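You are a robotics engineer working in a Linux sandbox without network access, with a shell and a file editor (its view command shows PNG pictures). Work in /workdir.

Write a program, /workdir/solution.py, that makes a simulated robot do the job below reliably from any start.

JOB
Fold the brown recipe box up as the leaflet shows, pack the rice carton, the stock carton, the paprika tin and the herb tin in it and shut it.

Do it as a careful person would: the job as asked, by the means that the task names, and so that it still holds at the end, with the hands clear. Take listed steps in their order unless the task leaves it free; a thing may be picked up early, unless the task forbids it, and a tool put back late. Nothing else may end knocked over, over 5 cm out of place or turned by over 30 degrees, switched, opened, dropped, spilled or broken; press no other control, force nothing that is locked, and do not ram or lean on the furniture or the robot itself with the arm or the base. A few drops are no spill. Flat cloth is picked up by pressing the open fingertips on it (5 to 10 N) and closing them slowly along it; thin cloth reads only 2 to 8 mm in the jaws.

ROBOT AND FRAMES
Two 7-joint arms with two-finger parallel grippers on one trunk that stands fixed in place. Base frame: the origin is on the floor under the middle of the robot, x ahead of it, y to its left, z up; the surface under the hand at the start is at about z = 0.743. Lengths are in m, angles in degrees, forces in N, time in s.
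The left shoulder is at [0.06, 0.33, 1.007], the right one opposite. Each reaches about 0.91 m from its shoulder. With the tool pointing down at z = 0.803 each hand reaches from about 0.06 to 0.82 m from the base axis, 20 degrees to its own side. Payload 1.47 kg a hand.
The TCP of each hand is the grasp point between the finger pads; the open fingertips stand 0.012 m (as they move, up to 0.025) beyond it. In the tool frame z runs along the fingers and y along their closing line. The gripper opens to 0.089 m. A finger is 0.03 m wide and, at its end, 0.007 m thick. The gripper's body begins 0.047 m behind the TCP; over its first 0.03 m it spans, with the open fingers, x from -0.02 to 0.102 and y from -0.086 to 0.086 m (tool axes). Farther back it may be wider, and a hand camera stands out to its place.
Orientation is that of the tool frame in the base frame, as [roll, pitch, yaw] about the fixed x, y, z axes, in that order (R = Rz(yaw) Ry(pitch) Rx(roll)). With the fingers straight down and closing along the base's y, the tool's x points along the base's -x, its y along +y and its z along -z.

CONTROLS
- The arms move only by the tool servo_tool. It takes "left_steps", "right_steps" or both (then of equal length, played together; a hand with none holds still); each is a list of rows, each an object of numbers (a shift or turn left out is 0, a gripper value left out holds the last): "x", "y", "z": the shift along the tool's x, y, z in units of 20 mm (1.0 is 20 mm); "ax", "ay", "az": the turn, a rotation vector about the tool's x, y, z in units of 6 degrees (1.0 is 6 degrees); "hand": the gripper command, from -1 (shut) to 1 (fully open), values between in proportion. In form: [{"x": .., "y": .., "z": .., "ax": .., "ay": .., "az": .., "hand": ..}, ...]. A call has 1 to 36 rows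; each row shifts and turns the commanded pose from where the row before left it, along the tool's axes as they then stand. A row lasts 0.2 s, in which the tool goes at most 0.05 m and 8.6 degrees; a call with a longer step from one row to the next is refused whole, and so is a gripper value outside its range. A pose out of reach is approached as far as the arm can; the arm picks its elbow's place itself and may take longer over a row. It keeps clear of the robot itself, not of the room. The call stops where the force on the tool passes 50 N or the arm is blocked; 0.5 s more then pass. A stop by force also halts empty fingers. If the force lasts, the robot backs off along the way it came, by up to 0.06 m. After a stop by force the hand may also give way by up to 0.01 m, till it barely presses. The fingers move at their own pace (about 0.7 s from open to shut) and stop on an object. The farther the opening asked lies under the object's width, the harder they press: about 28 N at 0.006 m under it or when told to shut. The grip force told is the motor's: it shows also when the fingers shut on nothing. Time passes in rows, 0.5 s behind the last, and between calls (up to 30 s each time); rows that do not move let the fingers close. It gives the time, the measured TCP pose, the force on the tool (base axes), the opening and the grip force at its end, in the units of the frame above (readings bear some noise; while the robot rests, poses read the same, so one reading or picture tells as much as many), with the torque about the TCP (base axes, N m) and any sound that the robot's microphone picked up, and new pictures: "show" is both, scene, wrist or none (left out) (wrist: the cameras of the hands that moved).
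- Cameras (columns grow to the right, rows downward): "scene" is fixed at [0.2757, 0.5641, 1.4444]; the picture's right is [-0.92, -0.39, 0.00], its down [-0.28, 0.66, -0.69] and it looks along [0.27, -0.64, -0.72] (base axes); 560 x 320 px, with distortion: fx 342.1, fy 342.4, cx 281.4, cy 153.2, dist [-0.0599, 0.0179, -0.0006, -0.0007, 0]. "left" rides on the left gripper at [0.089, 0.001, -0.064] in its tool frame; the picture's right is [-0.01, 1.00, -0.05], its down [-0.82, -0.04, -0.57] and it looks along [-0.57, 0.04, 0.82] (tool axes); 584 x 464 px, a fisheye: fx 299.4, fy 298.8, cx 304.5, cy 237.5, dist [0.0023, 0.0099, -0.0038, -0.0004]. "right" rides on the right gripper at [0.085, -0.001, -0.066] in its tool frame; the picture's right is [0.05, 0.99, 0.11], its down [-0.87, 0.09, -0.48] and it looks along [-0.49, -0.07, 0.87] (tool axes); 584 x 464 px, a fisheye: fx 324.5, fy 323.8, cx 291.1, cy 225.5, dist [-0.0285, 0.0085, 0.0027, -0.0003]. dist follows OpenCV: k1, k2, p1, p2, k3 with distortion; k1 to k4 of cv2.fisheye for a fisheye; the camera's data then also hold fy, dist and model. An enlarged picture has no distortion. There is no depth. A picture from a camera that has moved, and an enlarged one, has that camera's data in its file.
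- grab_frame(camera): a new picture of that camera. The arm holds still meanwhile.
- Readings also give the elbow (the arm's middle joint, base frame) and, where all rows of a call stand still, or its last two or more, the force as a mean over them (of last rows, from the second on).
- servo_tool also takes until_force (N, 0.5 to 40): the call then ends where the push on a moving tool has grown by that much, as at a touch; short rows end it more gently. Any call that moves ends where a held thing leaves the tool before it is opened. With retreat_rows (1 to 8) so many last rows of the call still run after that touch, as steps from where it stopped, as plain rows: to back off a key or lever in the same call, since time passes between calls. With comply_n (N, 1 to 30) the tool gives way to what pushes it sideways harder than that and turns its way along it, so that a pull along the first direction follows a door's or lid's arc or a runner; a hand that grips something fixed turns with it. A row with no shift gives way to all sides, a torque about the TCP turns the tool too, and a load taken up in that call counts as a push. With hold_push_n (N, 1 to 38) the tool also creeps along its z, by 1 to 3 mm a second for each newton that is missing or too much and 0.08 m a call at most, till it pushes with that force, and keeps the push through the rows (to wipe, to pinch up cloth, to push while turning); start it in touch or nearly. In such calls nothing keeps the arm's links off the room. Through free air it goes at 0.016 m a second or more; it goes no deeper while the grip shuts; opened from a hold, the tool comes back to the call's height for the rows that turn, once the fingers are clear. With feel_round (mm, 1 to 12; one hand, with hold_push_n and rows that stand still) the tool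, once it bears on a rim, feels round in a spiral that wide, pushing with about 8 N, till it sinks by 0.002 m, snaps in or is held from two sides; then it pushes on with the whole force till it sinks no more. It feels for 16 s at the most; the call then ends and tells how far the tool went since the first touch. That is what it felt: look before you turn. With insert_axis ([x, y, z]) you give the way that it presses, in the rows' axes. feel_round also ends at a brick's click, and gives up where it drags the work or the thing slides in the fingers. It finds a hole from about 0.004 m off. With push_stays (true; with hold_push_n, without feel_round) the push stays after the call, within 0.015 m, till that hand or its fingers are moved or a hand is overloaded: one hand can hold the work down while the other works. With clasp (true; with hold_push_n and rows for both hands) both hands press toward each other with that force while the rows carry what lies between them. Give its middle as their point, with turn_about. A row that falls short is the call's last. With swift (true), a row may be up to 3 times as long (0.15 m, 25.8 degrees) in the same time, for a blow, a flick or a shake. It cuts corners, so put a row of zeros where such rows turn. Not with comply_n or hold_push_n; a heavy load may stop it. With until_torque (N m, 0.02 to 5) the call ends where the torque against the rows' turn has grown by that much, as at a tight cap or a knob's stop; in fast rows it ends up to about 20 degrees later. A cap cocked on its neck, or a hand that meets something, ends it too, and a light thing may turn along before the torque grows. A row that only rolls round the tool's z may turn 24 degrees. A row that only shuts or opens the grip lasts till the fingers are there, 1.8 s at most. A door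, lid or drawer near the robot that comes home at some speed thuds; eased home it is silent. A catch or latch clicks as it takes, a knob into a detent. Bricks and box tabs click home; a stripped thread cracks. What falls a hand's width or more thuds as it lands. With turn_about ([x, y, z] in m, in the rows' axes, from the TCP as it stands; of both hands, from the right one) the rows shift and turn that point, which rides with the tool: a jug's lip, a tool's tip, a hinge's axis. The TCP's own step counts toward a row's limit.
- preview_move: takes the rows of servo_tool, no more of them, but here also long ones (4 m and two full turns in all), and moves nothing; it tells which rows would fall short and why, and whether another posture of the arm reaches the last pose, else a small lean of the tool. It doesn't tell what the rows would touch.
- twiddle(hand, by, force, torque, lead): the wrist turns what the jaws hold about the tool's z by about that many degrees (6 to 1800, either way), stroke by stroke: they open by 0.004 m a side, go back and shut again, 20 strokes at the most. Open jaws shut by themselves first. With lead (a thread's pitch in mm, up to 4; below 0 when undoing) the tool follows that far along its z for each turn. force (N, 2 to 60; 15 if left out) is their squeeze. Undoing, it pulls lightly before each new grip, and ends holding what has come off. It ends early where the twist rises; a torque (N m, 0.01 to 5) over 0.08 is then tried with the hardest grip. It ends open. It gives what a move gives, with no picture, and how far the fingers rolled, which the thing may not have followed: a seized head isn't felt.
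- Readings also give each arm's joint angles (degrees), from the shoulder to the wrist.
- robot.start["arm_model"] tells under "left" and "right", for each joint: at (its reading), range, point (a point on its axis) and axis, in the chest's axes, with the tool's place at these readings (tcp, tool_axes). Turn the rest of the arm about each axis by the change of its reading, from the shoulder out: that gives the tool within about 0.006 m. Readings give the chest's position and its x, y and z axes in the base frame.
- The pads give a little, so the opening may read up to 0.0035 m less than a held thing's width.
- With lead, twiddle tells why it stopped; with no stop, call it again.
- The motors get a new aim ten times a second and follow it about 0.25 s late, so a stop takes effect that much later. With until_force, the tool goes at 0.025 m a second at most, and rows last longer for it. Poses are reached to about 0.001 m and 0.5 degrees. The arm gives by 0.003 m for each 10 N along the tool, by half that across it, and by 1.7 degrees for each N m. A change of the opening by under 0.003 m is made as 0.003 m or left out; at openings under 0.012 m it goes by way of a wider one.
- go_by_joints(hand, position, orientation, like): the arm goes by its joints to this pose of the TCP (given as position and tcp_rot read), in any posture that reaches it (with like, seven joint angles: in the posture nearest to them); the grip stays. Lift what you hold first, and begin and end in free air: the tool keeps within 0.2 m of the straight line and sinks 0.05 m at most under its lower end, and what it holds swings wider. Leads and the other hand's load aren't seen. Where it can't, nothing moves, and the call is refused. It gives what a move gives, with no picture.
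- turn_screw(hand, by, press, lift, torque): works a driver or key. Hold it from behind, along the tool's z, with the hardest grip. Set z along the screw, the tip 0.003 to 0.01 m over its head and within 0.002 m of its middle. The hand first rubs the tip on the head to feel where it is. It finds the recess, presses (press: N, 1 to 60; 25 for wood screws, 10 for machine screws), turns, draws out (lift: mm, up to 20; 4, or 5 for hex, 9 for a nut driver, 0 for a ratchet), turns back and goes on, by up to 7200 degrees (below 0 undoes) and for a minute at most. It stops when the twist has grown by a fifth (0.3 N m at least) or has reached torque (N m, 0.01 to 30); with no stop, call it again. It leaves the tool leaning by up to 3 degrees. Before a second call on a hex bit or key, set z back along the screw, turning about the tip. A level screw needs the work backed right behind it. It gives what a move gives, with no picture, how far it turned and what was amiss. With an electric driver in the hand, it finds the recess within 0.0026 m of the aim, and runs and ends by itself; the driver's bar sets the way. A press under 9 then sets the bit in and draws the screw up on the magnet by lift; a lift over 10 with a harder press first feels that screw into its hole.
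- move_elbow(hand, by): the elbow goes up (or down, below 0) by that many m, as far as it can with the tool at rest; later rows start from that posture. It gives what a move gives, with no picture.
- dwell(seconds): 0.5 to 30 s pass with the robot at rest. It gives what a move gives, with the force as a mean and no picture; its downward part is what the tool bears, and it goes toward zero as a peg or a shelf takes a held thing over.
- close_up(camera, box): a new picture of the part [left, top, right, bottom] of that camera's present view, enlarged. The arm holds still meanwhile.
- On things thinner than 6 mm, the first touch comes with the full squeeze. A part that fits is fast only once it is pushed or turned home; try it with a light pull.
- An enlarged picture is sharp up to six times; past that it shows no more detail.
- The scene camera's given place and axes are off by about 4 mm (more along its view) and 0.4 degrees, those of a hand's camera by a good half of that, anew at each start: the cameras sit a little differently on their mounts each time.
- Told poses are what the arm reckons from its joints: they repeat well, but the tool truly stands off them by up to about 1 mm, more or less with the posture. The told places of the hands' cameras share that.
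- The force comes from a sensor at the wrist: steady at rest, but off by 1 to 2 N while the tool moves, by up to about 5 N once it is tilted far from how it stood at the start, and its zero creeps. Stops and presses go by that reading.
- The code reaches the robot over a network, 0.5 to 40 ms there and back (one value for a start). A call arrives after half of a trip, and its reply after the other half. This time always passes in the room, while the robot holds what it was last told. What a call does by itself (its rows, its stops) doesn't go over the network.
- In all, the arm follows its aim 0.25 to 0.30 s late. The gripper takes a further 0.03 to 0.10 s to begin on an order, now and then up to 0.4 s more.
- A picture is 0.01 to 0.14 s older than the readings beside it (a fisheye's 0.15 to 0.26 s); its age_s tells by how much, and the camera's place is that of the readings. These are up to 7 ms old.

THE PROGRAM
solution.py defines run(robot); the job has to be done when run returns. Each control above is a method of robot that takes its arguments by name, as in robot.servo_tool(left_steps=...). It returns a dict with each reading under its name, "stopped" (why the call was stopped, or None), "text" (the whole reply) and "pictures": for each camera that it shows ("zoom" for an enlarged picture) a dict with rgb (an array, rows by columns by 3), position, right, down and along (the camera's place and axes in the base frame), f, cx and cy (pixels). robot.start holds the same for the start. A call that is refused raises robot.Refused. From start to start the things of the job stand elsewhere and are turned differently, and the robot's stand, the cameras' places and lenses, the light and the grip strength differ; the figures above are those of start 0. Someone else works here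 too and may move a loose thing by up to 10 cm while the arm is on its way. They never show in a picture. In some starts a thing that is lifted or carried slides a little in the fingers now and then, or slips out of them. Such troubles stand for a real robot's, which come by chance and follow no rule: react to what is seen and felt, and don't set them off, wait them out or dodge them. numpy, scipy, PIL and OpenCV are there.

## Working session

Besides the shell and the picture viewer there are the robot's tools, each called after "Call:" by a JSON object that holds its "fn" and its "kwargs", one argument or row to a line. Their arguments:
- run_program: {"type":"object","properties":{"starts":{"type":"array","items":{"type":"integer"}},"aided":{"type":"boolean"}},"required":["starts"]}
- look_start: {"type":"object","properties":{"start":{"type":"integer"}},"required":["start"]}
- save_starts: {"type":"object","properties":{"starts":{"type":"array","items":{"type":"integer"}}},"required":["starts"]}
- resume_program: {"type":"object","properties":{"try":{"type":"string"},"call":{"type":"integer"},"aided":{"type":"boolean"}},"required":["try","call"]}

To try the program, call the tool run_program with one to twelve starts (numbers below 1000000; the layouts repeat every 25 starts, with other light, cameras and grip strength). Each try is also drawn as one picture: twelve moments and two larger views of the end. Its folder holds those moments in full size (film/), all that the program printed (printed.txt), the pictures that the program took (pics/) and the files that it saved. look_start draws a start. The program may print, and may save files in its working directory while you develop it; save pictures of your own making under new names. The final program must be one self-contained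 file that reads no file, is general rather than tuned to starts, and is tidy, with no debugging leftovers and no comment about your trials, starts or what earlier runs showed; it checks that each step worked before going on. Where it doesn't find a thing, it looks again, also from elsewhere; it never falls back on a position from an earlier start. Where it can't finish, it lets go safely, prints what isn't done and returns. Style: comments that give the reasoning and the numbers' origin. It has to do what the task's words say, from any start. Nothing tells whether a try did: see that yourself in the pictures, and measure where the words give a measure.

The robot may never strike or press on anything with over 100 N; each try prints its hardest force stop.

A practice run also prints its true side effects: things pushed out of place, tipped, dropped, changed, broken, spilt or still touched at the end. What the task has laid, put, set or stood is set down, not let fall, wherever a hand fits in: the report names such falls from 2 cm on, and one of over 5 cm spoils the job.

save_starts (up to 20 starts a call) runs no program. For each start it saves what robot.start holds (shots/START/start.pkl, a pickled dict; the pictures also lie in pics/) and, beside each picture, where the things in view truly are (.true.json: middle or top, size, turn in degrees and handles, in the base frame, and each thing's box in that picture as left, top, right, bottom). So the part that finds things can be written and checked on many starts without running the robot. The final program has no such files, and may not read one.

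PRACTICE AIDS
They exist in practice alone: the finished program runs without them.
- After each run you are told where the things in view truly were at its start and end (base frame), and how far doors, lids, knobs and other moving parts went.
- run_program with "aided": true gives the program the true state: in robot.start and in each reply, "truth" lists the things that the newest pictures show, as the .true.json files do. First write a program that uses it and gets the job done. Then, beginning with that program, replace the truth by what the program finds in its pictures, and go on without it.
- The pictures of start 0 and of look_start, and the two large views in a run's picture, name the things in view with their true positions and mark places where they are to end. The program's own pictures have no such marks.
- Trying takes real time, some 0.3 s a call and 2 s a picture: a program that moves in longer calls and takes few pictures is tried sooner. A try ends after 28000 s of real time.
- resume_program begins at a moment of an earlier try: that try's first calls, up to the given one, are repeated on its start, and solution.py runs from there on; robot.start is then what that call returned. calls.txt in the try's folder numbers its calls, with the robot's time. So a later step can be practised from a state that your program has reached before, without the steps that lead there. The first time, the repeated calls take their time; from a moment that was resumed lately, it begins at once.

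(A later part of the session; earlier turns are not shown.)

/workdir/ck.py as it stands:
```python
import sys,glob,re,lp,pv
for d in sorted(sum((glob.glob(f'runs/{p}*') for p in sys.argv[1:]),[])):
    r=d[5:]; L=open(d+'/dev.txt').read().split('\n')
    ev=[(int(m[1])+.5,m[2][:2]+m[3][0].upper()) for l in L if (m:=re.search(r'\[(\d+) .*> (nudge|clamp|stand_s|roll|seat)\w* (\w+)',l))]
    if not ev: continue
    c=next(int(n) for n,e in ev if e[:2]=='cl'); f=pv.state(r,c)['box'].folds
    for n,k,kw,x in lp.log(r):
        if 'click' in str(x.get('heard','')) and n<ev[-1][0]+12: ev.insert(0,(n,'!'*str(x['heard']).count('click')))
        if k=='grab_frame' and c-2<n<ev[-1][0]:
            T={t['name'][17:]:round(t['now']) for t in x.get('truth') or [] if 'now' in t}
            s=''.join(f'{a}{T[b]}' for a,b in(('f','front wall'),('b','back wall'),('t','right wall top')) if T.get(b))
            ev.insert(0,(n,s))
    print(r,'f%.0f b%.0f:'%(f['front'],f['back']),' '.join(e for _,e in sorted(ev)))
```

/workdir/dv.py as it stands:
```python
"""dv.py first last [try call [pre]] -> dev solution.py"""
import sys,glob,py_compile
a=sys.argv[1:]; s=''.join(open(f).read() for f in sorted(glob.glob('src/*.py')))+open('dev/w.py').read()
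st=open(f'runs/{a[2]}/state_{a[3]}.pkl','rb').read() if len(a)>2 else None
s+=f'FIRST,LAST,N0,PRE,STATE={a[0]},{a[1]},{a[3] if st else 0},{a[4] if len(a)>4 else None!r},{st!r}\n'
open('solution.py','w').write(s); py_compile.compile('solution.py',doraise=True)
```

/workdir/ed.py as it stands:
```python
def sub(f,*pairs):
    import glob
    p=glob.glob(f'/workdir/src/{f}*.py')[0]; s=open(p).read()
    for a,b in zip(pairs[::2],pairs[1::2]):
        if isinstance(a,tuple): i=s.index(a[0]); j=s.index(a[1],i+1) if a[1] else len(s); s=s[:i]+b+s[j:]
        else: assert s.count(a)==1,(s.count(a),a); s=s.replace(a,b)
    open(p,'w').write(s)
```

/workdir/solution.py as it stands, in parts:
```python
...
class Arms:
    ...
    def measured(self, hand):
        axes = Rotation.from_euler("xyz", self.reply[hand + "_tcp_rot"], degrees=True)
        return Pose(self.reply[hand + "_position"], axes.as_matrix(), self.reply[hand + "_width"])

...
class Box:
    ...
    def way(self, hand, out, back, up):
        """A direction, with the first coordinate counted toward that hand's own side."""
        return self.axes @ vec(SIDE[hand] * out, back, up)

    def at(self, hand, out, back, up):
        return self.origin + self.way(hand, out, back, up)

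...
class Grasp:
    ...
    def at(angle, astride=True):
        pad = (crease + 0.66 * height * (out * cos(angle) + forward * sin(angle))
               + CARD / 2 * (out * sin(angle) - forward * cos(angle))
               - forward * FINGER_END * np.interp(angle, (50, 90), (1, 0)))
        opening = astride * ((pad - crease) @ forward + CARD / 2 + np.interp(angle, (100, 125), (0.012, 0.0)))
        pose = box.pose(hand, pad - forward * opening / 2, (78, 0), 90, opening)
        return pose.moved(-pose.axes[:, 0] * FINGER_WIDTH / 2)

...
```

```bash
cd /workdir && python sm.py 066; python ck.py 066; grep -h "fit [12]" runs/066_start239/dev.txt | head -9 | awk '{s=$1" "$5; for(i=2;i<=NF;i++) if($i ~ /^(rlw|llw|lid|back)/) s=s" "$i; print s}' | tr '\n' ';'; echo; grep seat_tabs runs/066_start239/dev.txt; n=$(grep -m1 seat_tabs runs/066_start239/dev.txt | sed 's/\[\([0-9]*\).*/\1/'); python lp.py 066_start239 $n $((n+16)) | cut -c1-150; python lp.py 066_start239 80 85 r; grep -ho "[lr]t=[0-9]*" runs/066_start239/dev.txt | tr '\n' ' '; echo; for r in runs/06[03]_*; do echo -n "${r:14} "; grep -A30 "> pack$" $r/dev.txt | grep -ho " [lr]t=[0-9]*" | head -1 | tr '\n' ' '; done
```

```text
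239 388 783s |W|E|S|P/kv/kv/kv/kD|G|Ztk ['386:stock moved 8'] OK
066_start239 f76 b75: nuL f75 f75 clL f89b89 stR roR f88b88t74 stL roL seL !! !! seR
[87 0.85;[87 0.85;[104 0.93;[104 0.93;[112 0.96 back=70(+1);[112 0.96 back=70(+1);[127 0.87;[127 0.87;[135 0.83 back=67(-0);
[200 433s] > seat_tabs left 2
[208 441s] > seat_tabs right 4
[223.  137.4  64. ] [483.8   1.6 742.6] -0.9
200 433s 1r |L -109.0 -19.4 14.7 w9.2 g13 F -3.5 -3.2 7.1 |R 106.7 -16.7 13.3 w9.7 g21 F 0.6 -0.3 7.2  
201 433s 1r |L -109.0 -19.4 14.7 w9.2 g13 F -2.6 -1.6 3.3 |R 106.7 -16.7 13.3 w9.7 g20 F 0.5 -0.4 7.2  
202 435s 1r |L -109.1 -19.5 16.3 w44.9 g0 F -0.1 -0.2 0.1 |R 106.7 -17.1 13.2 w9.2 g21 F 0.5 -1.0 5.9 click, click 
203 438s 10r |L -107.3 -12.2 75.1 w0.0 g19 F 0.3 0.0 -0.1 |R 106.5 -17.3 13.0 w9.2 g20 F 0.2 -1.5 5.8  
204 438s 1r |L -107.9 -11.0 76.4 w0.0 g20 F 0.1 0.1 -0.1 |R 106.7 -17.5 13.0 w9.2 g20 F 0.1 -1.1 5.4  
205 439s 1r |L -107.7 -11.1 70.3 w0.0 g20 F 0.0 -0.2 -0.1 |R 106.7 -17.5 13.0 w9.2 g20 F 0.3 -1.6 7.6  
206 440s 1r |L -107.7 -11.0 66.9 w0.0 g18 F 0.4 -1.5 5.7 |R 106.7 -17.5 12.9 w9.2 g21 F -0.1 -0.2 5.2 click, click 
207 441s 1r |L -106.6 -10.9 65.9 w0.0 g18 F -0.1 -7.3 16.7 |R 106.7 -17.5 12.9 w9.2 g21 F 0.0 -0.8 6.8  
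208 441s 1r |L -107.0 -10.7 66.1 w0.0 g18 F -0.3 -3.5 10.9 |R 106.7 -17.4 12.9 w9.2 g20 F -0.2 -0.7 6.0  
209 442s 1r |L -106.9 -10.8 66.1 w0.0 g18 F -0.3 -4.1 10.9 |R 106.7 -17.5 12.9 w9.2 g20 F -2.5 1.4 0.8  
210 443s 1r |L -106.8 -10.6 66.1 w0.0 g18 F 0.1 -3.7 10.6 |R 107.7 -18.5 14.6 w45.5 g0 F -0.3 -0.1 0.5  
211 446s 10r |L -106.8 -10.5 66.0 w0.0 g18 F -0.1 -3.5 10.7 |R 106.1 -11.7 75.7 w0.0 g18 F -0.2 -0.0 0.4  
212 447s 1r |L -106.8 -10.5 66.0 w0.0 g18 F 0.1 -3.5 10.9 |R 106.1 -11.5 69.5 w0.0 g18 F -0.4 0.2 0.2  
213 448s 1r |L -106.9 -10.5 66.0 w0.0 g18 F 0.1 -3.2 10.7 |R 105.2 -11.2 67.4 w0.0 g18 F 0.2 -2.1 6.8  
214 448s 1r |L -106.9 -10.0 66.1 w0.0 g18 F -0.1 -2.6 10.0 |R 104.3 -10.2 66.5 w0.0 g18 F 1.9 -4.8 18.3  
215 449s 1r |L -106.9 -10.0 66.1 w0.0 g18 F 0.1 -2.8 10.0 |R 104.4 -10.3 66.6 w0.0 g18 F 0.4 -2.7 10.5  
216 456s 33r |L -122.1 -90.0 170.6 w0.0 g19 F 0.4 -0.2 -0.1 |R 104.4 -10.2 66.6 w0.0 g18 F 0.6 -2.9 10.8  
[223.  137.4  64. ] [482.1   1.9 742.6] -3.0
80 156s 6r |R 119.8 103.5 142.5 w3.3 g21 F 1.4 2.2 1.5  
81 157s 1r |R 119.8 103.5 142.5 w3.3 g21 F 1.7 2.0 1.5  
82 159s 7r |R 119.7 105.1 142.1 w3.3 g21 F 2.4 2.2 1.3  
83 161s 4r |R 177.7 103.6 144.3 w59.6 g0 F 0.8 1.5 1.6  
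84 169s 36r |R 121.8 -89.4 169.0 w0.0 g20 F -0.6 0.3 -0.2  
85 170s 2r |R 121.9 -89.4 168.9 w0.0 g19 F -0.4 0.3 0.0  
rt=74 rt=74 lt=87 rt=87 lt=87 rt=87 rt=87 rt=87 rt=87 rt=87 lt=87 lt=87 lt=87 lt=87 lt=87 rt=87 lt=87 rt=87 lt=87 rt=87 lt=87 rt=87 lt=87 rt=87 lt=87 rt=87 lt=87 rt=87 lt=87 rt=87 
208 212  rt=92 218  lt=93 220  rt=92 224  rt=92 225  lt=93 226  lt=94 227  rt=90 230 234  rt=93 235  rt=93 241  lt=94 228  rt=93 229  rt=93 231  lt=94 233 236  rt=91 237  rt=93 238  lt=93 239 247 248  rt=91 252 255  rt=93 
```

```bash
cd /workdir; python - <<'E'
from ed import sub
sub('f_','''    wall = (arms.measured(hand).p - box.origin) @ box.way(hand, 1, 0, 0)
    top = box.at(hand, wall - 0.001,''','''    # The pinch tells where the 10 mm thick wall is; the press goes on its inner half.
    wall = (arms.measured(hand).p - box.origin) @ box.way(hand, 1, 0, 0)
    top = box.at(hand, wall - 0.0025,''',
'''    # Turned across the wall, the fingertips cannot slide off it.
''','',', spin=45)}, 0.09)',')}, 0.09)')
E
python dv.py 0 7; python -m pyflakes solution.py | head
```

```text
python3.13: No module named pyflakes
```

Call:
{"fn": "run_program", "kwargs": {
  "starts": [229,233,247,252,232,240,242,243,244,245,246,249],
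  "aided": true
}}

```text
start 229: the program ran to its end; ended at 758 s after 371 calls; force stops 0; side effects: none; picture: runs/067_start229/film.png
truly, at the start (base frame, m): brown recipe box middle [0.508, 0.13, 0.746], turned -99.0 degrees; rice carton middle [0.444, 0.44, 0.761], turned -78.0 degrees; brown recipe box inside top [0.512, 0.129, 0.748], turned -99.0 degrees; stock carton middle [0.474, -0.184, 0.758], turned -54.0 degrees; paprika tin middle [0.63, 0.41, 0.759], turned -109.0 degrees; herb tin middle [0.706, -0.095, 0.759], turned -107.0 degrees; brown recipe box right inner wall middle [0.476, -0.072, 0.746], turned to 0.0 degrees (shut 90.0, open 0.0); brown recipe box right wall top middle [0.481, -0.041, 0.746], turned to 0.0 degrees (shut 90.0, open 0.0); brown recipe box right outer wall middle [0.486, -0.009, 0.746], turned to 0.0 degrees (shut 90.0, open 0.0); brown recipe box right front ear middle [0.391, 0.008, 0.746], turned to -0.0 degrees (shut 90.0, open 0.0); brown recipe box left front ear middle [0.435, 0.282, 0.746], turned to -0.0 degrees (shut 90.0, open 0.0); brown recipe box right back ear middle [0.581, -0.022, 0.746], turned to 0.0 degrees (shut 90.0, open 0.0); brown recipe box left outer wall middle [0.53, 0.269, 0.746], turned to 0.0 degrees (shut 90.0, open 0.0); brown recipe box left wall top middle [0.535, 0.301, 0.746], turned to 0.0 degrees (shut 90.0, open 0.0); brown recipe box front wall middle [0.412, 0.145, 0.746], turned to 0.0 degrees (shut 90.0, open 0.0); brown recipe box left inner wall middle [0.54, 0.332, 0.746], turned to 0.0 degrees (shut 90.0, open 0.0)
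truly, at the end (base frame, m): brown recipe box right wall top middle [0.506, -0.061, 0.805], turned to 88.2 degrees (shut 90.0, open 0.0); brown recipe box left wall top middle [0.472, 0.153, 0.804], turned to 89.8 degrees (shut 90.0, open 0.0); brown recipe box right lid wing middle [0.505, -0.052, 0.781], turned to 93.1 degrees (shut 90.0, open 0.0); brown recipe box left lid wing middle [0.474, 0.143, 0.781], turned to 96.0 degrees (shut 90.0, open 0.0); brown recipe box right outer wall middle [0.507, -0.064, 0.776], turned to 89.5 degrees (shut 90.0, open 0.0); brown recipe box right inner wall middle [0.506, -0.057, 0.776], turned to 91.1 degrees (shut 90.0, open 0.0); brown recipe box left outer wall middle [0.472, 0.156, 0.776], turned to 89.5 degrees (shut 90.0, open 0.0); brown recipe box left inner wall middle [0.473, 0.149, 0.776], turned to 89.5 degrees (shut 90.0, open 0.0); brown recipe box front wall middle [0.421, 0.035, 0.775], turned to 89.3 degrees (shut 90.0, open 0.0); brown recipe box tuck flap middle [0.424, 0.036, 0.774], turned to 88.0 degrees (shut 90.0, open 0.0); brown recipe box lid middle [0.49, 0.046, 0.802], turned to 91.5 degrees (shut 90.0, open 0.0); brown recipe box back wall middle [0.557, 0.057, 0.776], turned to 90.5 degrees (shut 90.0, open 0.0)
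truly, parts that move: brown recipe box right inner wall turns from 90 (shut) to 0 (open) degrees: 0 at the start, 0 to 108.8 on the way, 91.1 at the end; brown recipe box right wall top turns from 90 (shut) to 0 (open) degrees: 0 at the start, 0 to 99 on the way, 88.2 at the end; brown recipe box right outer wall turns from 90 (shut) to 0 (open) degrees: 0 at the start, 0 to 90.4 on the way, 89.5 at the end; brown recipe box right front ear turns from 90 (shut) to 0 (open) degrees: -0 at the start, -0 to 164.9 on the way, 89.6 at the end; brown recipe box left front ear turns from 90 (shut) to 0 (open) degrees: -0 at the start, -0 to 164.7 on the way, 89.6 at the end; brown recipe box right back ear turns from 90 (shut) to 0 (open) degrees: 0 at the start, -0.2 to 145.8 on the way, 89.6 at the end; brown recipe box left outer wall turns from 90 (shut) to 0 (open) degrees: 0 at the start, 0 to 90.4 on the way, 89.5 at the end; brown recipe box left wall top turns from 90 (shut) to 0 (open) degrees: 0 at the start, 0 to 98.5 on the way, 89.8 at the end
The box is folded, packed and shut.

start 233: the program ran to its end; ended at 474 s after 246 calls; force stops 0; side effects: none; picture: runs/067_start233/film.png
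truly, at the start (base frame, m): brown recipe box middle [0.587, -0.031, 0.745], turned -58.0 degrees; rice carton middle [0.538, -0.268, 0.757], turned 98.0 degrees; brown recipe box inside top [0.591, -0.029, 0.746], turned -58.0 degrees; stock carton middle [0.568, 0.329, 0.756], turned 96.0 degrees; paprika tin middle [0.77, -0.277, 0.759], turned -96.0 degrees; herb tin middle [0.721, 0.26, 0.759], turned -110.0 degrees; brown recipe box left inner wall middle [0.481, 0.138, 0.745], turned to 0.0 degrees (shut 90.0, open 0.0); brown recipe box left wall top middle [0.498, 0.111, 0.745], turned to 0.0 degrees (shut 90.0, open 0.0); brown recipe box left outer wall middle [0.515, 0.084, 0.745], turned to 0.0 degrees (shut 90.0, open 0.0); brown recipe box left front ear middle [0.436, 0.032, 0.745], turned to -0.0 degrees (shut 90.0, open 0.0); brown recipe box left back ear middle [0.596, 0.132, 0.745], turned to 0.0 degrees (shut 90.0, open 0.0); brown recipe box front wall middle [0.507, -0.082, 0.745], turned to 0.0 degrees (shut 90.0, open 0.0); brown recipe box right front ear middle [0.579, -0.195, 0.745], turned to -0.0 degrees (shut 90.0, open 0.0); brown recipe box left lid wing middle [0.686, 0.169, 0.745], turned to 0.0 degrees (shut 90.0, open 0.0); brown recipe box back wall middle [0.668, 0.02, 0.745], turned to -0.0 degrees (shut 90.0, open 0.0); brown recipe box right outer wall middle [0.66, -0.147, 0.745], turned to 0.0 degrees (shut 90.0, open 0.0)
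truly, at the end (base frame, m): brown recipe box middle [0.511, 0.024, 0.745], turned -91.0 degrees; rice carton middle [0.568, -0.312, 0.757], turned 87.0 degrees; brown recipe box inside top [0.515, 0.024, 0.746], turned -91.0 degrees; stock carton middle [0.636, 0.301, 0.756], turned 42.0 degrees; paprika tin middle [0.77, -0.277, 0.759], turned -96.0 degrees; herb tin middle [0.721, 0.26, 0.759], turned -110.0 degrees; brown recipe box left lid wing middle [0.583, 0.14, 0.869], turned to 0.0 degrees (shut 90.0, open 0.0); brown recipe box right lid wing middle [0.578, -0.095, 0.869], turned to -1.7 degrees (shut 90.0, open 0.0); brown recipe box right inner wall middle [0.508, -0.093, 0.808], turned to 66.1 degrees (shut 90.0, open 0.0); brown recipe box left wall top middle [0.513, 0.129, 0.802], turned to 90.1 degrees (shut 90.0, open 0.0); brown recipe box right wall top middle [0.507, -0.119, 0.794], turned to 39.3 degrees (shut 90.0, open 0.0); brown recipe box lid middle [0.581, 0.023, 0.867], turned to 0.2 degrees (shut 90.0, open 0.0); brown recipe box left inner wall middle [0.513, 0.125, 0.774], turned to 89.2 degrees (shut 90.0, open 0.0); brown recipe box left outer wall middle [0.513, 0.132, 0.774], turned to 89.5 degrees (shut 90.0, open 0.0); brown recipe box right front ear middle [0.471, -0.079, 0.773], turned to 89.4 degrees (shut 90.0, open 0.0); brown recipe box left front ear middle [0.476, 0.129, 0.773], turned to 89.6 degrees (shut 90.0, open 0.0)
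truly, parts that move: brown recipe box left inner wall turns from 90 (shut) to 0 (open) degrees: 0 at the start, 0 to 108.9 on the way, 89.2 at the end; brown recipe box left wall top turns from 90 (shut) to 0 (open) degrees: 0 at the start, 0 to 97.7 on the way, 90.1 at the end; brown recipe box left outer wall turns from 90 (shut) to 0 (open) degrees: 0 at the start, 0 to 90.4 on the way, 89.5 at the end; brown recipe box left front ear turns from 90 (shut) to 0 (open) degrees: -0 at the start, -0 to 163 on the way, 89.6 at the end; brown recipe box left back ear turns from 90 (shut) to 0 (open) degrees: 0 at the start, -0.2 to 148.3 on the way, 89.6 at the end; brown recipe box front wall turns from 90 (shut) to 0 (open) degrees: 0 at the start, -4.2 to 123.4 on the way, 88.2 at the end; brown recipe box right front ear turns from 90 (shut) to 0 (open) degrees: -0 at the start, -0 to 164.6 on the way, 89.4 at the end; brown recipe box left lid wing turns from 90 (shut) to 0 (open) degrees: 0 at the start, 0 to 0 on the way, 0 at the end
Stopped: the tabs of the right side wall are not in their slots. Not done: rolling the side walls in, packing the goods, folding the lid's wings, shutting the lid.

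start 247: the program ran to its end; ended at 760 s after 399 calls; force stops 0; side effects: none; picture: runs/067_start247/film.png
truly, at the start (base frame, m): brown recipe box middle [0.467, 0.114, 0.734], turned -78.0 degrees; rice carton middle [0.654, -0.221, 0.746], turned 26.0 degrees; brown recipe box inside top [0.471, 0.115, 0.735], turned -78.0 degrees; stock carton middle [0.436, 0.387, 0.746], turned -66.0 degrees; paprika tin middle [0.632, 0.351, 0.747], turned -96.0 degrees; herb tin middle [0.428, -0.238, 0.747], turned -128.0 degrees; brown recipe box right inner wall middle [0.51, -0.082, 0.734], turned to 0.0 degrees (shut 90.0, open 0.0); brown recipe box right wall top middle [0.503, -0.05, 0.734], turned to 0.0 degrees (shut 90.0, open 0.0); brown recipe box right front ear middle [0.402, -0.035, 0.734], turned to -0.0 degrees (shut 90.0, open 0.0); brown recipe box right outer wall middle [0.496, -0.018, 0.734], turned to 0.0 degrees (shut 90.0, open 0.0); brown recipe box left inner wall middle [0.424, 0.311, 0.734], turned to 0.0 degrees (shut 90.0, open 0.0); brown recipe box left wall top middle [0.431, 0.279, 0.734], turned to 0.0 degrees (shut 90.0, open 0.0); brown recipe box right back ear middle [0.588, 0.006, 0.734], turned to 0.0 degrees (shut 90.0, open 0.0); brown recipe box left outer wall middle [0.438, 0.246, 0.734], turned to 0.0 degrees (shut 90.0, open 0.0); brown recipe box left back ear middle [0.532, 0.264, 0.734], turned to 0.0 degrees (shut 90.0, open 0.0); brown recipe box left front ear middle [0.345, 0.223, 0.734], turned to -0.0 degrees (shut 90.0, open 0.0)
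truly, at the end (base frame, m): brown recipe box right wall top middle [0.501, -0.061, 0.793], turned to 88.5 degrees (shut 90.0, open 0.0); brown recipe box left wall top middle [0.482, 0.143, 0.793], turned to 90.3 degrees (shut 90.0, open 0.0); brown recipe box right lid wing middle [0.501, -0.051, 0.769], turned to 95.0 degrees (shut 90.0, open 0.0); brown recipe box left lid wing middle [0.483, 0.133, 0.769], turned to 94.9 degrees (shut 90.0, open 0.0); brown recipe box right outer wall middle [0.502, -0.064, 0.764], turned to 89.5 degrees (shut 90.0, open 0.0); brown recipe box right inner wall middle [0.501, -0.057, 0.764], turned to 90.8 degrees (shut 90.0, open 0.0); brown recipe box left outer wall middle [0.482, 0.146, 0.764], turned to 89.5 degrees (shut 90.0, open 0.0); brown recipe box left inner wall middle [0.482, 0.139, 0.764], turned to 89.0 degrees (shut 90.0, open 0.0); brown recipe box front wall middle [0.425, 0.035, 0.763], turned to 89.4 degrees (shut 90.0, open 0.0); brown recipe box lid middle [0.493, 0.041, 0.791], turned to 91.5 degrees (shut 90.0, open 0.0); brown recipe box tuck flap middle [0.428, 0.035, 0.762], turned to 88.0 degrees (shut 90.0, open 0.0); brown recipe box back wall middle [0.558, 0.047, 0.764], turned to 90.5 degrees (shut 90.0, open 0.0)
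truly, parts that move: brown recipe box right inner wall turns from 90 (shut) to 0 (open) degrees: 0 at the start, 0 to 109.6 on the way, 90.8 at the end; brown recipe box right wall top turns from 90 (shut) to 0 (open) degrees: 0 at the start, 0 to 98.7 on the way, 88.5 at the end; brown recipe box right front ear turns from 90 (shut) to 0 (open) degrees: -0 at the start, -0 to 165.7 on the way, 89.6 at the end; brown recipe box right outer wall turns from 90 (shut) to 0 (open) degrees: 0 at the start, 0 to 90.4 on the way, 89.5 at the end; brown recipe box left inner wall turns from 90 (shut) to 0 (open) degrees: 0 at the start, 0 to 109 on the way, 89 at the end; brown recipe box left wall top turns from 90 (shut) to 0 (open) degrees: 0 at the start, 0 to 98.4 on the way, 90.3 at the end; brown recipe box right back ear turns from 90 (shut) to 0 (open) degrees: 0 at the start, -0.2 to 146.8 on the way, 89.6 at the end; brown recipe box left outer wall turns from 90 (shut) to 0 (open) degrees: 0 at the start, 0 to 90.4 on the way, 89.5 at the end
The box is folded, packed and shut.

start 252: the program ran to its end; ended at 772 s after 384 calls; force stops 0; side effects: none; picture: runs/067_start252/film.png
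truly, at the start (base frame, m): brown recipe box middle [0.507, -0.148, 0.742], turned -81.0 degrees; rice carton middle [0.513, 0.185, 0.756], turned -92.0 degrees; brown recipe box inside top [0.511, -0.147, 0.744], turned -81.0 degrees; stock carton middle [0.427, -0.437, 0.755], turned -93.0 degrees; paprika tin middle [0.669, 0.111, 0.755], turned -97.0 degrees; herb tin middle [0.639, -0.361, 0.755], turned -96.0 degrees; brown recipe box left front ear middle [0.387, -0.026, 0.742], turned to -0.0 degrees (shut 90.0, open 0.0); brown recipe box left inner wall middle [0.472, 0.064, 0.742], turned to 0.0 degrees (shut 90.0, open 0.0); brown recipe box left wall top middle [0.478, 0.03, 0.742], turned to 0.0 degrees (shut 90.0, open 0.0); brown recipe box left outer wall middle [0.484, -0.005, 0.742], turned to 0.0 degrees (shut 90.0, open 0.0); brown recipe box right front ear middle [0.432, -0.302, 0.742], turned to -0.0 degrees (shut 90.0, open 0.0); brown recipe box right wall top middle [0.536, -0.326, 0.742], turned to 0.0 degrees (shut 90.0, open 0.0); brown recipe box right inner wall middle [0.542, -0.36, 0.742], turned to 0.0 degrees (shut 90.0, open 0.0); brown recipe box left back ear middle [0.582, 0.006, 0.742], turned to 0.0 degrees (shut 90.0, open 0.0); brown recipe box right outer wall middle [0.531, -0.291, 0.742], turned to 0.0 degrees (shut 90.0, open 0.0); brown recipe box front wall middle [0.408, -0.164, 0.742], turned to 0.0 degrees (shut 90.0, open 0.0)
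truly, at the end (base frame, m): brown recipe box right wall top middle [0.476, -0.152, 0.806], turned to 89.1 degrees (shut 90.0, open 0.0); brown recipe box left wall top middle [0.49, 0.066, 0.806], turned to 85.3 degrees (shut 90.0, open 0.0); brown recipe box right lid wing middle [0.477, -0.143, 0.78], turned to 93.8 degrees (shut 90.0, open 0.0); brown recipe box left lid wing middle [0.49, 0.056, 0.78], turned to 94.9 degrees (shut 90.0, open 0.0); brown recipe box left inner wall middle [0.49, 0.062, 0.775], turned to 94.1 degrees (shut 90.0, open 0.0); brown recipe box right outer wall middle [0.476, -0.156, 0.774], turned to 89.6 degrees (shut 90.0, open 0.0); brown recipe box left outer wall middle [0.49, 0.069, 0.774], turned to 89.6 degrees (shut 90.0, open 0.0); brown recipe box right inner wall middle [0.477, -0.149, 0.775], turned to 90.2 degrees (shut 90.0, open 0.0); brown recipe box lid middle [0.484, -0.043, 0.804], turned to 91.5 degrees (shut 90.0, open 0.0); brown recipe box front wall middle [0.415, -0.039, 0.774], turned to 89.4 degrees (shut 90.0, open 0.0); brown recipe box tuck flap middle [0.418, -0.039, 0.773], turned to 88.1 degrees (shut 90.0, open 0.0); brown recipe box back wall middle [0.551, -0.048, 0.774], turned to 90.5 degrees (shut 90.0, open 0.0)
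truly, parts that move: brown recipe box left front ear turns from 90 (shut) to 0 (open) degrees: -0 at the start, -0 to 165.6 on the way, 89.6 at the end; brown recipe box left inner wall turns from 90 (shut) to 0 (open) degrees: 0 at the start, 0 to 109.1 on the way, 94.1 at the end; brown recipe box left wall top turns from 90 (shut) to 0 (open) degrees: 0 at the start, 0 to 98.2 on the way, 85.3 at the end; brown recipe box left outer wall turns from 90 (shut) to 0 (open) degrees: 0 at the start, 0 to 90.4 on the way, 89.6 at the end; brown recipe box right front ear turns from 90 (shut) to 0 (open) degrees: -0 at the start, -0 to 165.3 on the way, 89.6 at the end; brown recipe box right wall top turns from 90 (shut) to 0 (open) degrees: 0 at the start, 0 to 98.9 on the way, 89.1 at the end; brown recipe box right inner wall turns from 90 (shut) to 0 (open) degrees: 0 at the start, 0 to 106.9 on the way, 90.2 at the end; brown recipe box left back ear turns from 90 (shut) to 0 (open) degrees: 0 at the start, -0.1 to 144.6 on the way, 89.6 at the end
The box is folded, packed and shut.

start 232: the program ran to its end; ended at 779 s after 377 calls; force stops 0; side effects: none; picture: runs/067_start232/film.png
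truly, at the start (base frame, m): brown recipe box middle [0.527, 0.099, 0.732], turned -118.0 degrees; rice carton middle [0.429, 0.391, 0.745], turned -95.0 degrees; brown recipe box inside top [0.531, 0.097, 0.733], turned -118.0 degrees; stock carton middle [0.498, -0.238, 0.744], turned -122.0 degrees; paprika tin middle [0.624, 0.347, 0.746], turned -76.0 degrees; herb tin middle [0.674, -0.194, 0.746], turned -113.0 degrees; brown recipe box left front ear middle [0.501, 0.262, 0.732], turned to -0.0 degrees (shut 90.0, open 0.0); brown recipe box left outer wall middle [0.59, 0.219, 0.732], turned to 0.0 degrees (shut 90.0, open 0.0); brown recipe box left wall top middle [0.605, 0.248, 0.732], turned to 0.0 degrees (shut 90.0, open 0.0); brown recipe box front wall middle [0.438, 0.145, 0.732], turned to 0.0 degrees (shut 90.0, open 0.0); brown recipe box left inner wall middle [0.621, 0.278, 0.732], turned to 0.0 degrees (shut 90.0, open 0.0); brown recipe box left back ear middle [0.676, 0.171, 0.732], turned to 0.0 degrees (shut 90.0, open 0.0); brown recipe box right inner wall middle [0.434, -0.08, 0.732], turned to 0.0 degrees (shut 90.0, open 0.0); brown recipe box right wall top middle [0.449, -0.051, 0.732], turned to 0.0 degrees (shut 90.0, open 0.0); brown recipe box right outer wall middle [0.464, -0.021, 0.732], turned to 0.0 degrees (shut 90.0, open 0.0); brown recipe box right front ear middle [0.378, 0.027, 0.732], turned to -0.0 degrees (shut 90.0, open 0.0)
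truly, at the end (base frame, m): brown recipe box right wall top middle [0.497, -0.056, 0.793], turned to 87.5 degrees (shut 90.0, open 0.0); brown recipe box left wall top middle [0.471, 0.146, 0.793], turned to 85.6 degrees (shut 90.0, open 0.0); brown recipe box right lid wing middle [0.496, -0.045, 0.768], turned to 95.9 degrees (shut 90.0, open 0.0); brown recipe box left lid wing middle [0.472, 0.136, 0.768], turned to 94.3 degrees (shut 90.0, open 0.0); brown recipe box right outer wall middle [0.498, -0.059, 0.762], turned to 89.5 degrees (shut 90.0, open 0.0); brown recipe box right inner wall middle [0.497, -0.052, 0.763], turned to 91.8 degrees (shut 90.0, open 0.0); brown recipe box left outer wall middle [0.47, 0.149, 0.762], turned to 89.6 degrees (shut 90.0, open 0.0); brown recipe box left inner wall middle [0.471, 0.142, 0.763], turned to 93.7 degrees (shut 90.0, open 0.0); brown recipe box lid middle [0.485, 0.045, 0.79], turned to 91.5 degrees (shut 90.0, open 0.0); brown recipe box front wall middle [0.415, 0.036, 0.762], turned to 89.6 degrees (shut 90.0, open 0.0); brown recipe box tuck flap middle [0.418, 0.036, 0.761], turned to 88.0 degrees (shut 90.0, open 0.0); brown recipe box back wall middle [0.553, 0.054, 0.762], turned to 90.4 degrees (shut 90.0, open 0.0)
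truly, parts that move: brown recipe box left front ear turns from 90 (shut) to 0 (open) degrees: -0 at the start, -0 to 164 on the way, 89.6 at the end; brown recipe box left outer wall turns from 90 (shut) to 0 (open) degrees: 0 at the start, -0.1 to 90.4 on the way, 89.6 at the end; brown recipe box left wall top turns from 90 (shut) to 0 (open) degrees: 0 at the start, 0 to 99 on the way, 85.6 at the end; brown recipe box front wall turns from 90 (shut) to 0 (open) degrees: 0 at the start, -4.8 to 125.3 on the way, 89.6 at the end; brown recipe box left inner wall turns from 90 (shut) to 0 (open) degrees: 0 at the start, 0 to 108.5 on the way, 93.7 at the end; brown recipe box left back ear turns from 90 (shut) to 0 (open) degrees: 0 at the start, -0.3 to 147.5 on the way, 89.6 at the end; brown recipe box right inner wall turns from 90 (shut) to 0 (open) degrees: 0 at the start, 0 to 109.3 on the way, 91.8 at the end; brown recipe box right wall top turns from 90 (shut) to 0 (open) degrees: 0 at the start, 0 to 98.5 on the way, 87.5 at the end
The box is folded, packed and shut.

start 240: the program ran to its end; ended at 606 s after 320 calls; force stops 1, the hardest at 50 N; side effects: none; picture: runs/067_start240/film.png
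truly, at the start (base frame, m): brown recipe box middle [0.523, -0.069, 0.736], turned -113.0 degrees; rice carton middle [0.441, 0.246, 0.751], turned -85.0 degrees; brown recipe box inside top [0.527, -0.07, 0.738], turned -113.0 degrees; stock carton middle [0.509, -0.348, 0.748], turned -84.0 degrees; paprika tin middle [0.645, 0.244, 0.75], turned -62.0 degrees; herb tin middle [0.721, -0.285, 0.75], turned -75.0 degrees; brown recipe box right inner wall middle [0.439, -0.267, 0.736], turned to 0.0 degrees (shut 90.0, open 0.0); brown recipe box right wall top middle [0.453, -0.235, 0.736], turned to 0.0 degrees (shut 90.0, open 0.0); brown recipe box right outer wall middle [0.467, -0.203, 0.736], turned to 0.0 degrees (shut 90.0, open 0.0); brown recipe box right back ear middle [0.556, -0.233, 0.736], turned to 0.0 degrees (shut 90.0, open 0.0); brown recipe box right front ear middle [0.383, -0.16, 0.736], turned to -0.0 degrees (shut 90.0, open 0.0); brown recipe box right lid wing middle [0.649, -0.258, 0.736], turned to 0.0 degrees (shut 90.0, open 0.0); brown recipe box back wall middle [0.611, -0.106, 0.736], turned to -0.0 degrees (shut 90.0, open 0.0); brown recipe box left front ear middle [0.49, 0.095, 0.736], turned to -0.0 degrees (shut 90.0, open 0.0); brown recipe box front wall middle [0.436, -0.032, 0.736], turned to 0.0 degrees (shut 90.0, open 0.0); brown recipe box left wall top middle [0.593, 0.097, 0.736], turned to 0.0 degrees (shut 90.0, open 0.0)
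truly, at the end (base frame, m): brown recipe box middle [0.483, -0.029, 0.736], turned -85.0 degrees; rice carton middle [0.57, 0.261, 0.751], turned -134.0 degrees; brown recipe box inside top [0.487, -0.029, 0.738], turned -85.0 degrees; stock carton middle [0.493, -0.093, 0.751], turned 95.0 degrees; paprika tin middle [0.645, 0.244, 0.75], turned -62.0 degrees; herb tin middle [0.719, -0.301, 0.75], turned -115.0 degrees; brown recipe box left lid wing middle [0.537, 0.102, 0.863], turned to -1.4 degrees (shut 90.0, open 0.0); brown recipe box left back ear middle [0.507, 0.083, 0.767], turned to 89.6 degrees (shut 90.0, open 0.0); brown recipe box left wall top middle [0.472, 0.08, 0.8], turned to 90.1 degrees (shut 90.0, open 0.0); brown recipe box tuck flap middle [0.551, -0.023, 0.951], turned to -0.2 degrees (shut 90.0, open 0.0); brown recipe box lid middle [0.548, -0.023, 0.861], turned to -1.1 degrees (shut 90.0, open 0.0); brown recipe box left outer wall middle [0.472, 0.083, 0.768], turned to 89.6 degrees (shut 90.0, open 0.0); brown recipe box left inner wall middle [0.473, 0.076, 0.769], turned to 89.3 degrees (shut 90.0, open 0.0); brown recipe box right lid wing middle [0.56, -0.148, 0.863], turned to 0.0 degrees (shut 90.0, open 0.0); brown recipe box left front ear middle [0.438, 0.077, 0.767], turned to 89.6 degrees (shut 90.0, open 0.0); brown recipe box back wall middle [0.546, -0.023, 0.768], turned to 89.4 degrees (shut 90.0, open 0.0)
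truly, parts that move: brown recipe box right inner wall turns from 90 (shut) to 0 (open) degrees: 0 at the start, 0 to 108.6 on the way, 87 at the end; brown recipe box right wall top turns from 90 (shut) to 0 (open) degrees: 0 at the start, 0 to 99.3 on the way, 92.4 at the end; brown recipe box right outer wall turns from 90 (shut) to 0 (open) degrees: 0 at the start, 0 to 90.4 on the way, 89.6 at the end; brown recipe box right back ear turns from 90 (shut) to 0 (open) degrees: 0 at the start, 0 to 147.4 on the way, 89.6 at the end; brown recipe box right front ear turns from 90 (shut) to 0 (open) degrees: -0 at the start, -0 to 164.5 on the way, 89.6 at the end; brown recipe box right lid wing turns from 90 (shut) to 0 (open) degrees: 0 at the start, 0 to 0 on the way, 0 at the end; brown recipe box back wall turns from 90 (shut) to 0 (open) degrees: -0 at the start, -0.6 to 132.9 on the way, 89.4 at the end; brown recipe box left front ear turns from 90 (shut) to 0 (open) degrees: -0 at the start, -0 to 164.6 on the way, 89.6 at the end
Stopped: the paprika tin could not be packed. Not done: packing the goods, folding the lid's wings, shutting the lid.

start 242: the program ran to its end; ended at 755 s after 382 calls; force stops 0; side effects: none; picture: runs/067_start242/film.png
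truly, at the start (base frame, m): brown recipe box middle [0.533, -0.005, 0.747], turned -92.0 degrees; rice carton middle [0.68, 0.239, 0.76], turned 43.0 degrees; brown recipe box inside top [0.537, -0.005, 0.748], turned -92.0 degrees; stock carton middle [0.523, 0.287, 0.758], turned 111.0 degrees; paprika tin middle [0.487, -0.311, 0.76], turned -54.0 degrees; herb tin middle [0.61, -0.268, 0.76], turned -85.0 degrees; brown recipe box left front ear middle [0.441, 0.135, 0.747], turned to -0.0 degrees (shut 90.0, open 0.0); brown recipe box right inner wall middle [0.527, -0.218, 0.747], turned to 0.0 degrees (shut 90.0, open 0.0); brown recipe box right wall top middle [0.528, -0.184, 0.747], turned to 0.0 degrees (shut 90.0, open 0.0); brown recipe box left wall top middle [0.539, 0.173, 0.747], turned to 0.0 degrees (shut 90.0, open 0.0); brown recipe box left outer wall middle [0.538, 0.138, 0.747], turned to 0.0 degrees (shut 90.0, open 0.0); brown recipe box left inner wall middle [0.54, 0.208, 0.747], turned to 0.0 degrees (shut 90.0, open 0.0); brown recipe box right outer wall middle [0.529, -0.148, 0.747], turned to 0.0 degrees (shut 90.0, open 0.0); brown recipe box right back ear middle [0.626, -0.145, 0.747], turned to 0.0 degrees (shut 90.0, open 0.0); brown recipe box front wall middle [0.435, -0.002, 0.747], turned to 0.0 degrees (shut 90.0, open 0.0); brown recipe box right front ear middle [0.432, -0.139, 0.747], turned to -0.0 degrees (shut 90.0, open 0.0)
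truly, at the end (base frame, m): brown recipe box left wall top middle [0.494, 0.119, 0.811], turned to 89.7 degrees (shut 90.0, open 0.0); brown recipe box right wall top middle [0.494, -0.097, 0.811], turned to 90.6 degrees (shut 90.0, open 0.0); brown recipe box left lid wing middle [0.494, 0.109, 0.785], turned to 94.0 degrees (shut 90.0, open 0.0); brown recipe box right lid wing middle [0.494, -0.088, 0.785], turned to 91.8 degrees (shut 90.0, open 0.0); brown recipe box left outer wall middle [0.494, 0.122, 0.779], turned to 89.6 degrees (shut 90.0, open 0.0); brown recipe box left inner wall middle [0.494, 0.115, 0.779], turned to 89.7 degrees (shut 90.0, open 0.0); brown recipe box right outer wall middle [0.494, -0.1, 0.779], turned to 89.6 degrees (shut 90.0, open 0.0); brown recipe box right inner wall middle [0.494, -0.093, 0.779], turned to 88.7 degrees (shut 90.0, open 0.0); brown recipe box lid middle [0.495, 0.011, 0.809], turned to 91.3 degrees (shut 90.0, open 0.0); brown recipe box front wall middle [0.427, 0.011, 0.779], turned to 89.4 degrees (shut 90.0, open 0.0); brown recipe box tuck flap middle [0.431, 0.011, 0.778], turned to 88.2 degrees (shut 90.0, open 0.0); brown recipe box back wall middle [0.559, 0.011, 0.779], turned to 90.7 degrees (shut 90.0, open 0.0)
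truly, parts that move: brown recipe box left front ear turns from 90 (shut) to 0 (open) degrees: -0 at the start, -0 to 165 on the way, 89.6 at the end; brown recipe box right inner wall turns from 90 (shut) to 0 (open) degrees: 0 at the start, 0 to 108.6 on the way, 88.7 at the end; brown recipe box right wall top turns from 90 (shut) to 0 (open) degrees: 0 at the start, 0 to 99.1 on the way, 90.6 at the end; brown recipe box left wall top turns from 90 (shut) to 0 (open) degrees: 0 at the start, 0 to 97.5 on the way, 89.7 at the end; brown recipe box left outer wall turns from 90 (shut) to 0 (open) degrees: 0 at the start, 0 to 90.4 on the way, 89.6 at the end; brown recipe box left inner wall turns from 90 (shut) to 0 (open) degrees: 0 at the start, 0 to 109.3 on the way, 89.7 at the end; brown recipe box right outer wall turns from 90 (shut) to 0 (open) degrees: 0 at the start, 0 to 90.4 on the way, 89.6 at the end; brown recipe box right back ear turns from 90 (shut) to 0 (open) degrees: 0 at the start, -0.1 to 144.8 on the way, 89.6 at the end
The box is folded, packed and shut.

start 243: the program ran to its end; ended at 787 s after 399 calls; force stops 0; side effects: none; picture: runs/067_start243/film.png
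truly, at the start (base frame, m): brown recipe box middle [0.549, 0.079, 0.733], turned -86.0 degrees; rice carton middle [0.517, -0.217, 0.747], turned -61.0 degrees; brown recipe box inside top [0.553, 0.08, 0.735], turned -86.0 degrees; stock carton middle [0.479, 0.36, 0.745], turned -88.0 degrees; paprika tin middle [0.706, 0.281, 0.747], turned -65.0 degrees; herb tin middle [0.717, -0.196, 0.747], turned -107.0 degrees; brown recipe box left front ear middle [0.444, 0.212, 0.733], turned to -0.0 degrees (shut 90.0, open 0.0); brown recipe box right front ear middle [0.462, -0.065, 0.733], turned to -0.0 degrees (shut 90.0, open 0.0); brown recipe box left outer wall middle [0.539, 0.221, 0.733], turned to 0.0 degrees (shut 90.0, open 0.0); brown recipe box front wall middle [0.452, 0.073, 0.733], turned to 0.0 degrees (shut 90.0, open 0.0); brown recipe box left wall top middle [0.537, 0.253, 0.733], turned to 0.0 degrees (shut 90.0, open 0.0); brown recipe box right wall top middle [0.56, -0.094, 0.733], turned to 0.0 degrees (shut 90.0, open 0.0); brown recipe box right inner wall middle [0.562, -0.127, 0.733], turned to 0.0 degrees (shut 90.0, open 0.0); brown recipe box right outer wall middle [0.558, -0.062, 0.733], turned to 0.0 degrees (shut 90.0, open 0.0); brown recipe box left inner wall middle [0.535, 0.286, 0.733], turned to 0.0 degrees (shut 90.0, open 0.0); brown recipe box left back ear middle [0.636, 0.224, 0.733], turned to 0.0 degrees (shut 90.0, open 0.0)
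truly, at the end (base frame, m): brown recipe box left wall top middle [0.467, 0.146, 0.793], turned to 91.6 degrees (shut 90.0, open 0.0); brown recipe box right wall top middle [0.502, -0.068, 0.793], turned to 88.2 degrees (shut 90.0, open 0.0); brown recipe box left lid wing middle [0.469, 0.136, 0.768], turned to 93.1 degrees (shut 90.0, open 0.0); brown recipe box right lid wing middle [0.501, -0.06, 0.768], turned to 91.5 degrees (shut 90.0, open 0.0); brown recipe box left outer wall middle [0.466, 0.149, 0.763], turned to 89.5 degrees (shut 90.0, open 0.0); brown recipe box right outer wall middle [0.503, -0.072, 0.763], turned to 89.5 degrees (shut 90.0, open 0.0); brown recipe box right inner wall middle [0.501, -0.065, 0.764], turned to 91.1 degrees (shut 90.0, open 0.0); brown recipe box left inner wall middle [0.467, 0.142, 0.763], turned to 87.7 degrees (shut 90.0, open 0.0); brown recipe box front wall middle [0.417, 0.028, 0.763], turned to 89.3 degrees (shut 90.0, open 0.0); brown recipe box lid middle [0.485, 0.039, 0.79], turned to 91.5 degrees (shut 90.0, open 0.0); brown recipe box tuck flap middle [0.42, 0.028, 0.762], turned to 88.0 degrees (shut 90.0, open 0.0); brown recipe box back wall middle [0.551, 0.05, 0.763], turned to 90.5 degrees (shut 90.0, open 0.0)
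truly, parts that move: brown recipe box left front ear turns from 90 (shut) to 0 (open) degrees: -0 at the start, -0 to 164.3 on the way, 89.6 at the end; brown recipe box right front ear turns from 90 (shut) to 0 (open) degrees: -0 at the start, -0 to 166.6 on the way, 89.6 at the end; brown recipe box left outer wall turns from 90 (shut) to 0 (open) degrees: 0 at the start, -0.1 to 90.4 on the way, 89.5 at the end; brown recipe box front wall turns from 90 (shut) to 0 (open) degrees: 0 at the start, -4.7 to 123.8 on the way, 89.3 at the end; brown recipe box left wall top turns from 90 (shut) to 0 (open) degrees: 0 at the start, 0 to 98.5 on the way, 91.6 at the end; brown recipe box right wall top turns from 90 (shut) to 0 (open) degrees: 0 at the start, 0 to 98.5 on the way, 88.2 at the end; brown recipe box right inner wall turns from 90 (shut) to 0 (open) degrees: 0 at the start, 0 to 109.2 on the way, 91.1 at the end; brown recipe box right outer wall turns from 90 (shut) to 0 (open) degrees: 0 at the start, 0 to 90.4 on the way, 89.5 at the end
The box is folded, packed and shut.

start 244: the program ran to its end; ended at 800 s after 399 calls; force stops 0; side effects: none; picture: runs/067_start244/film.png
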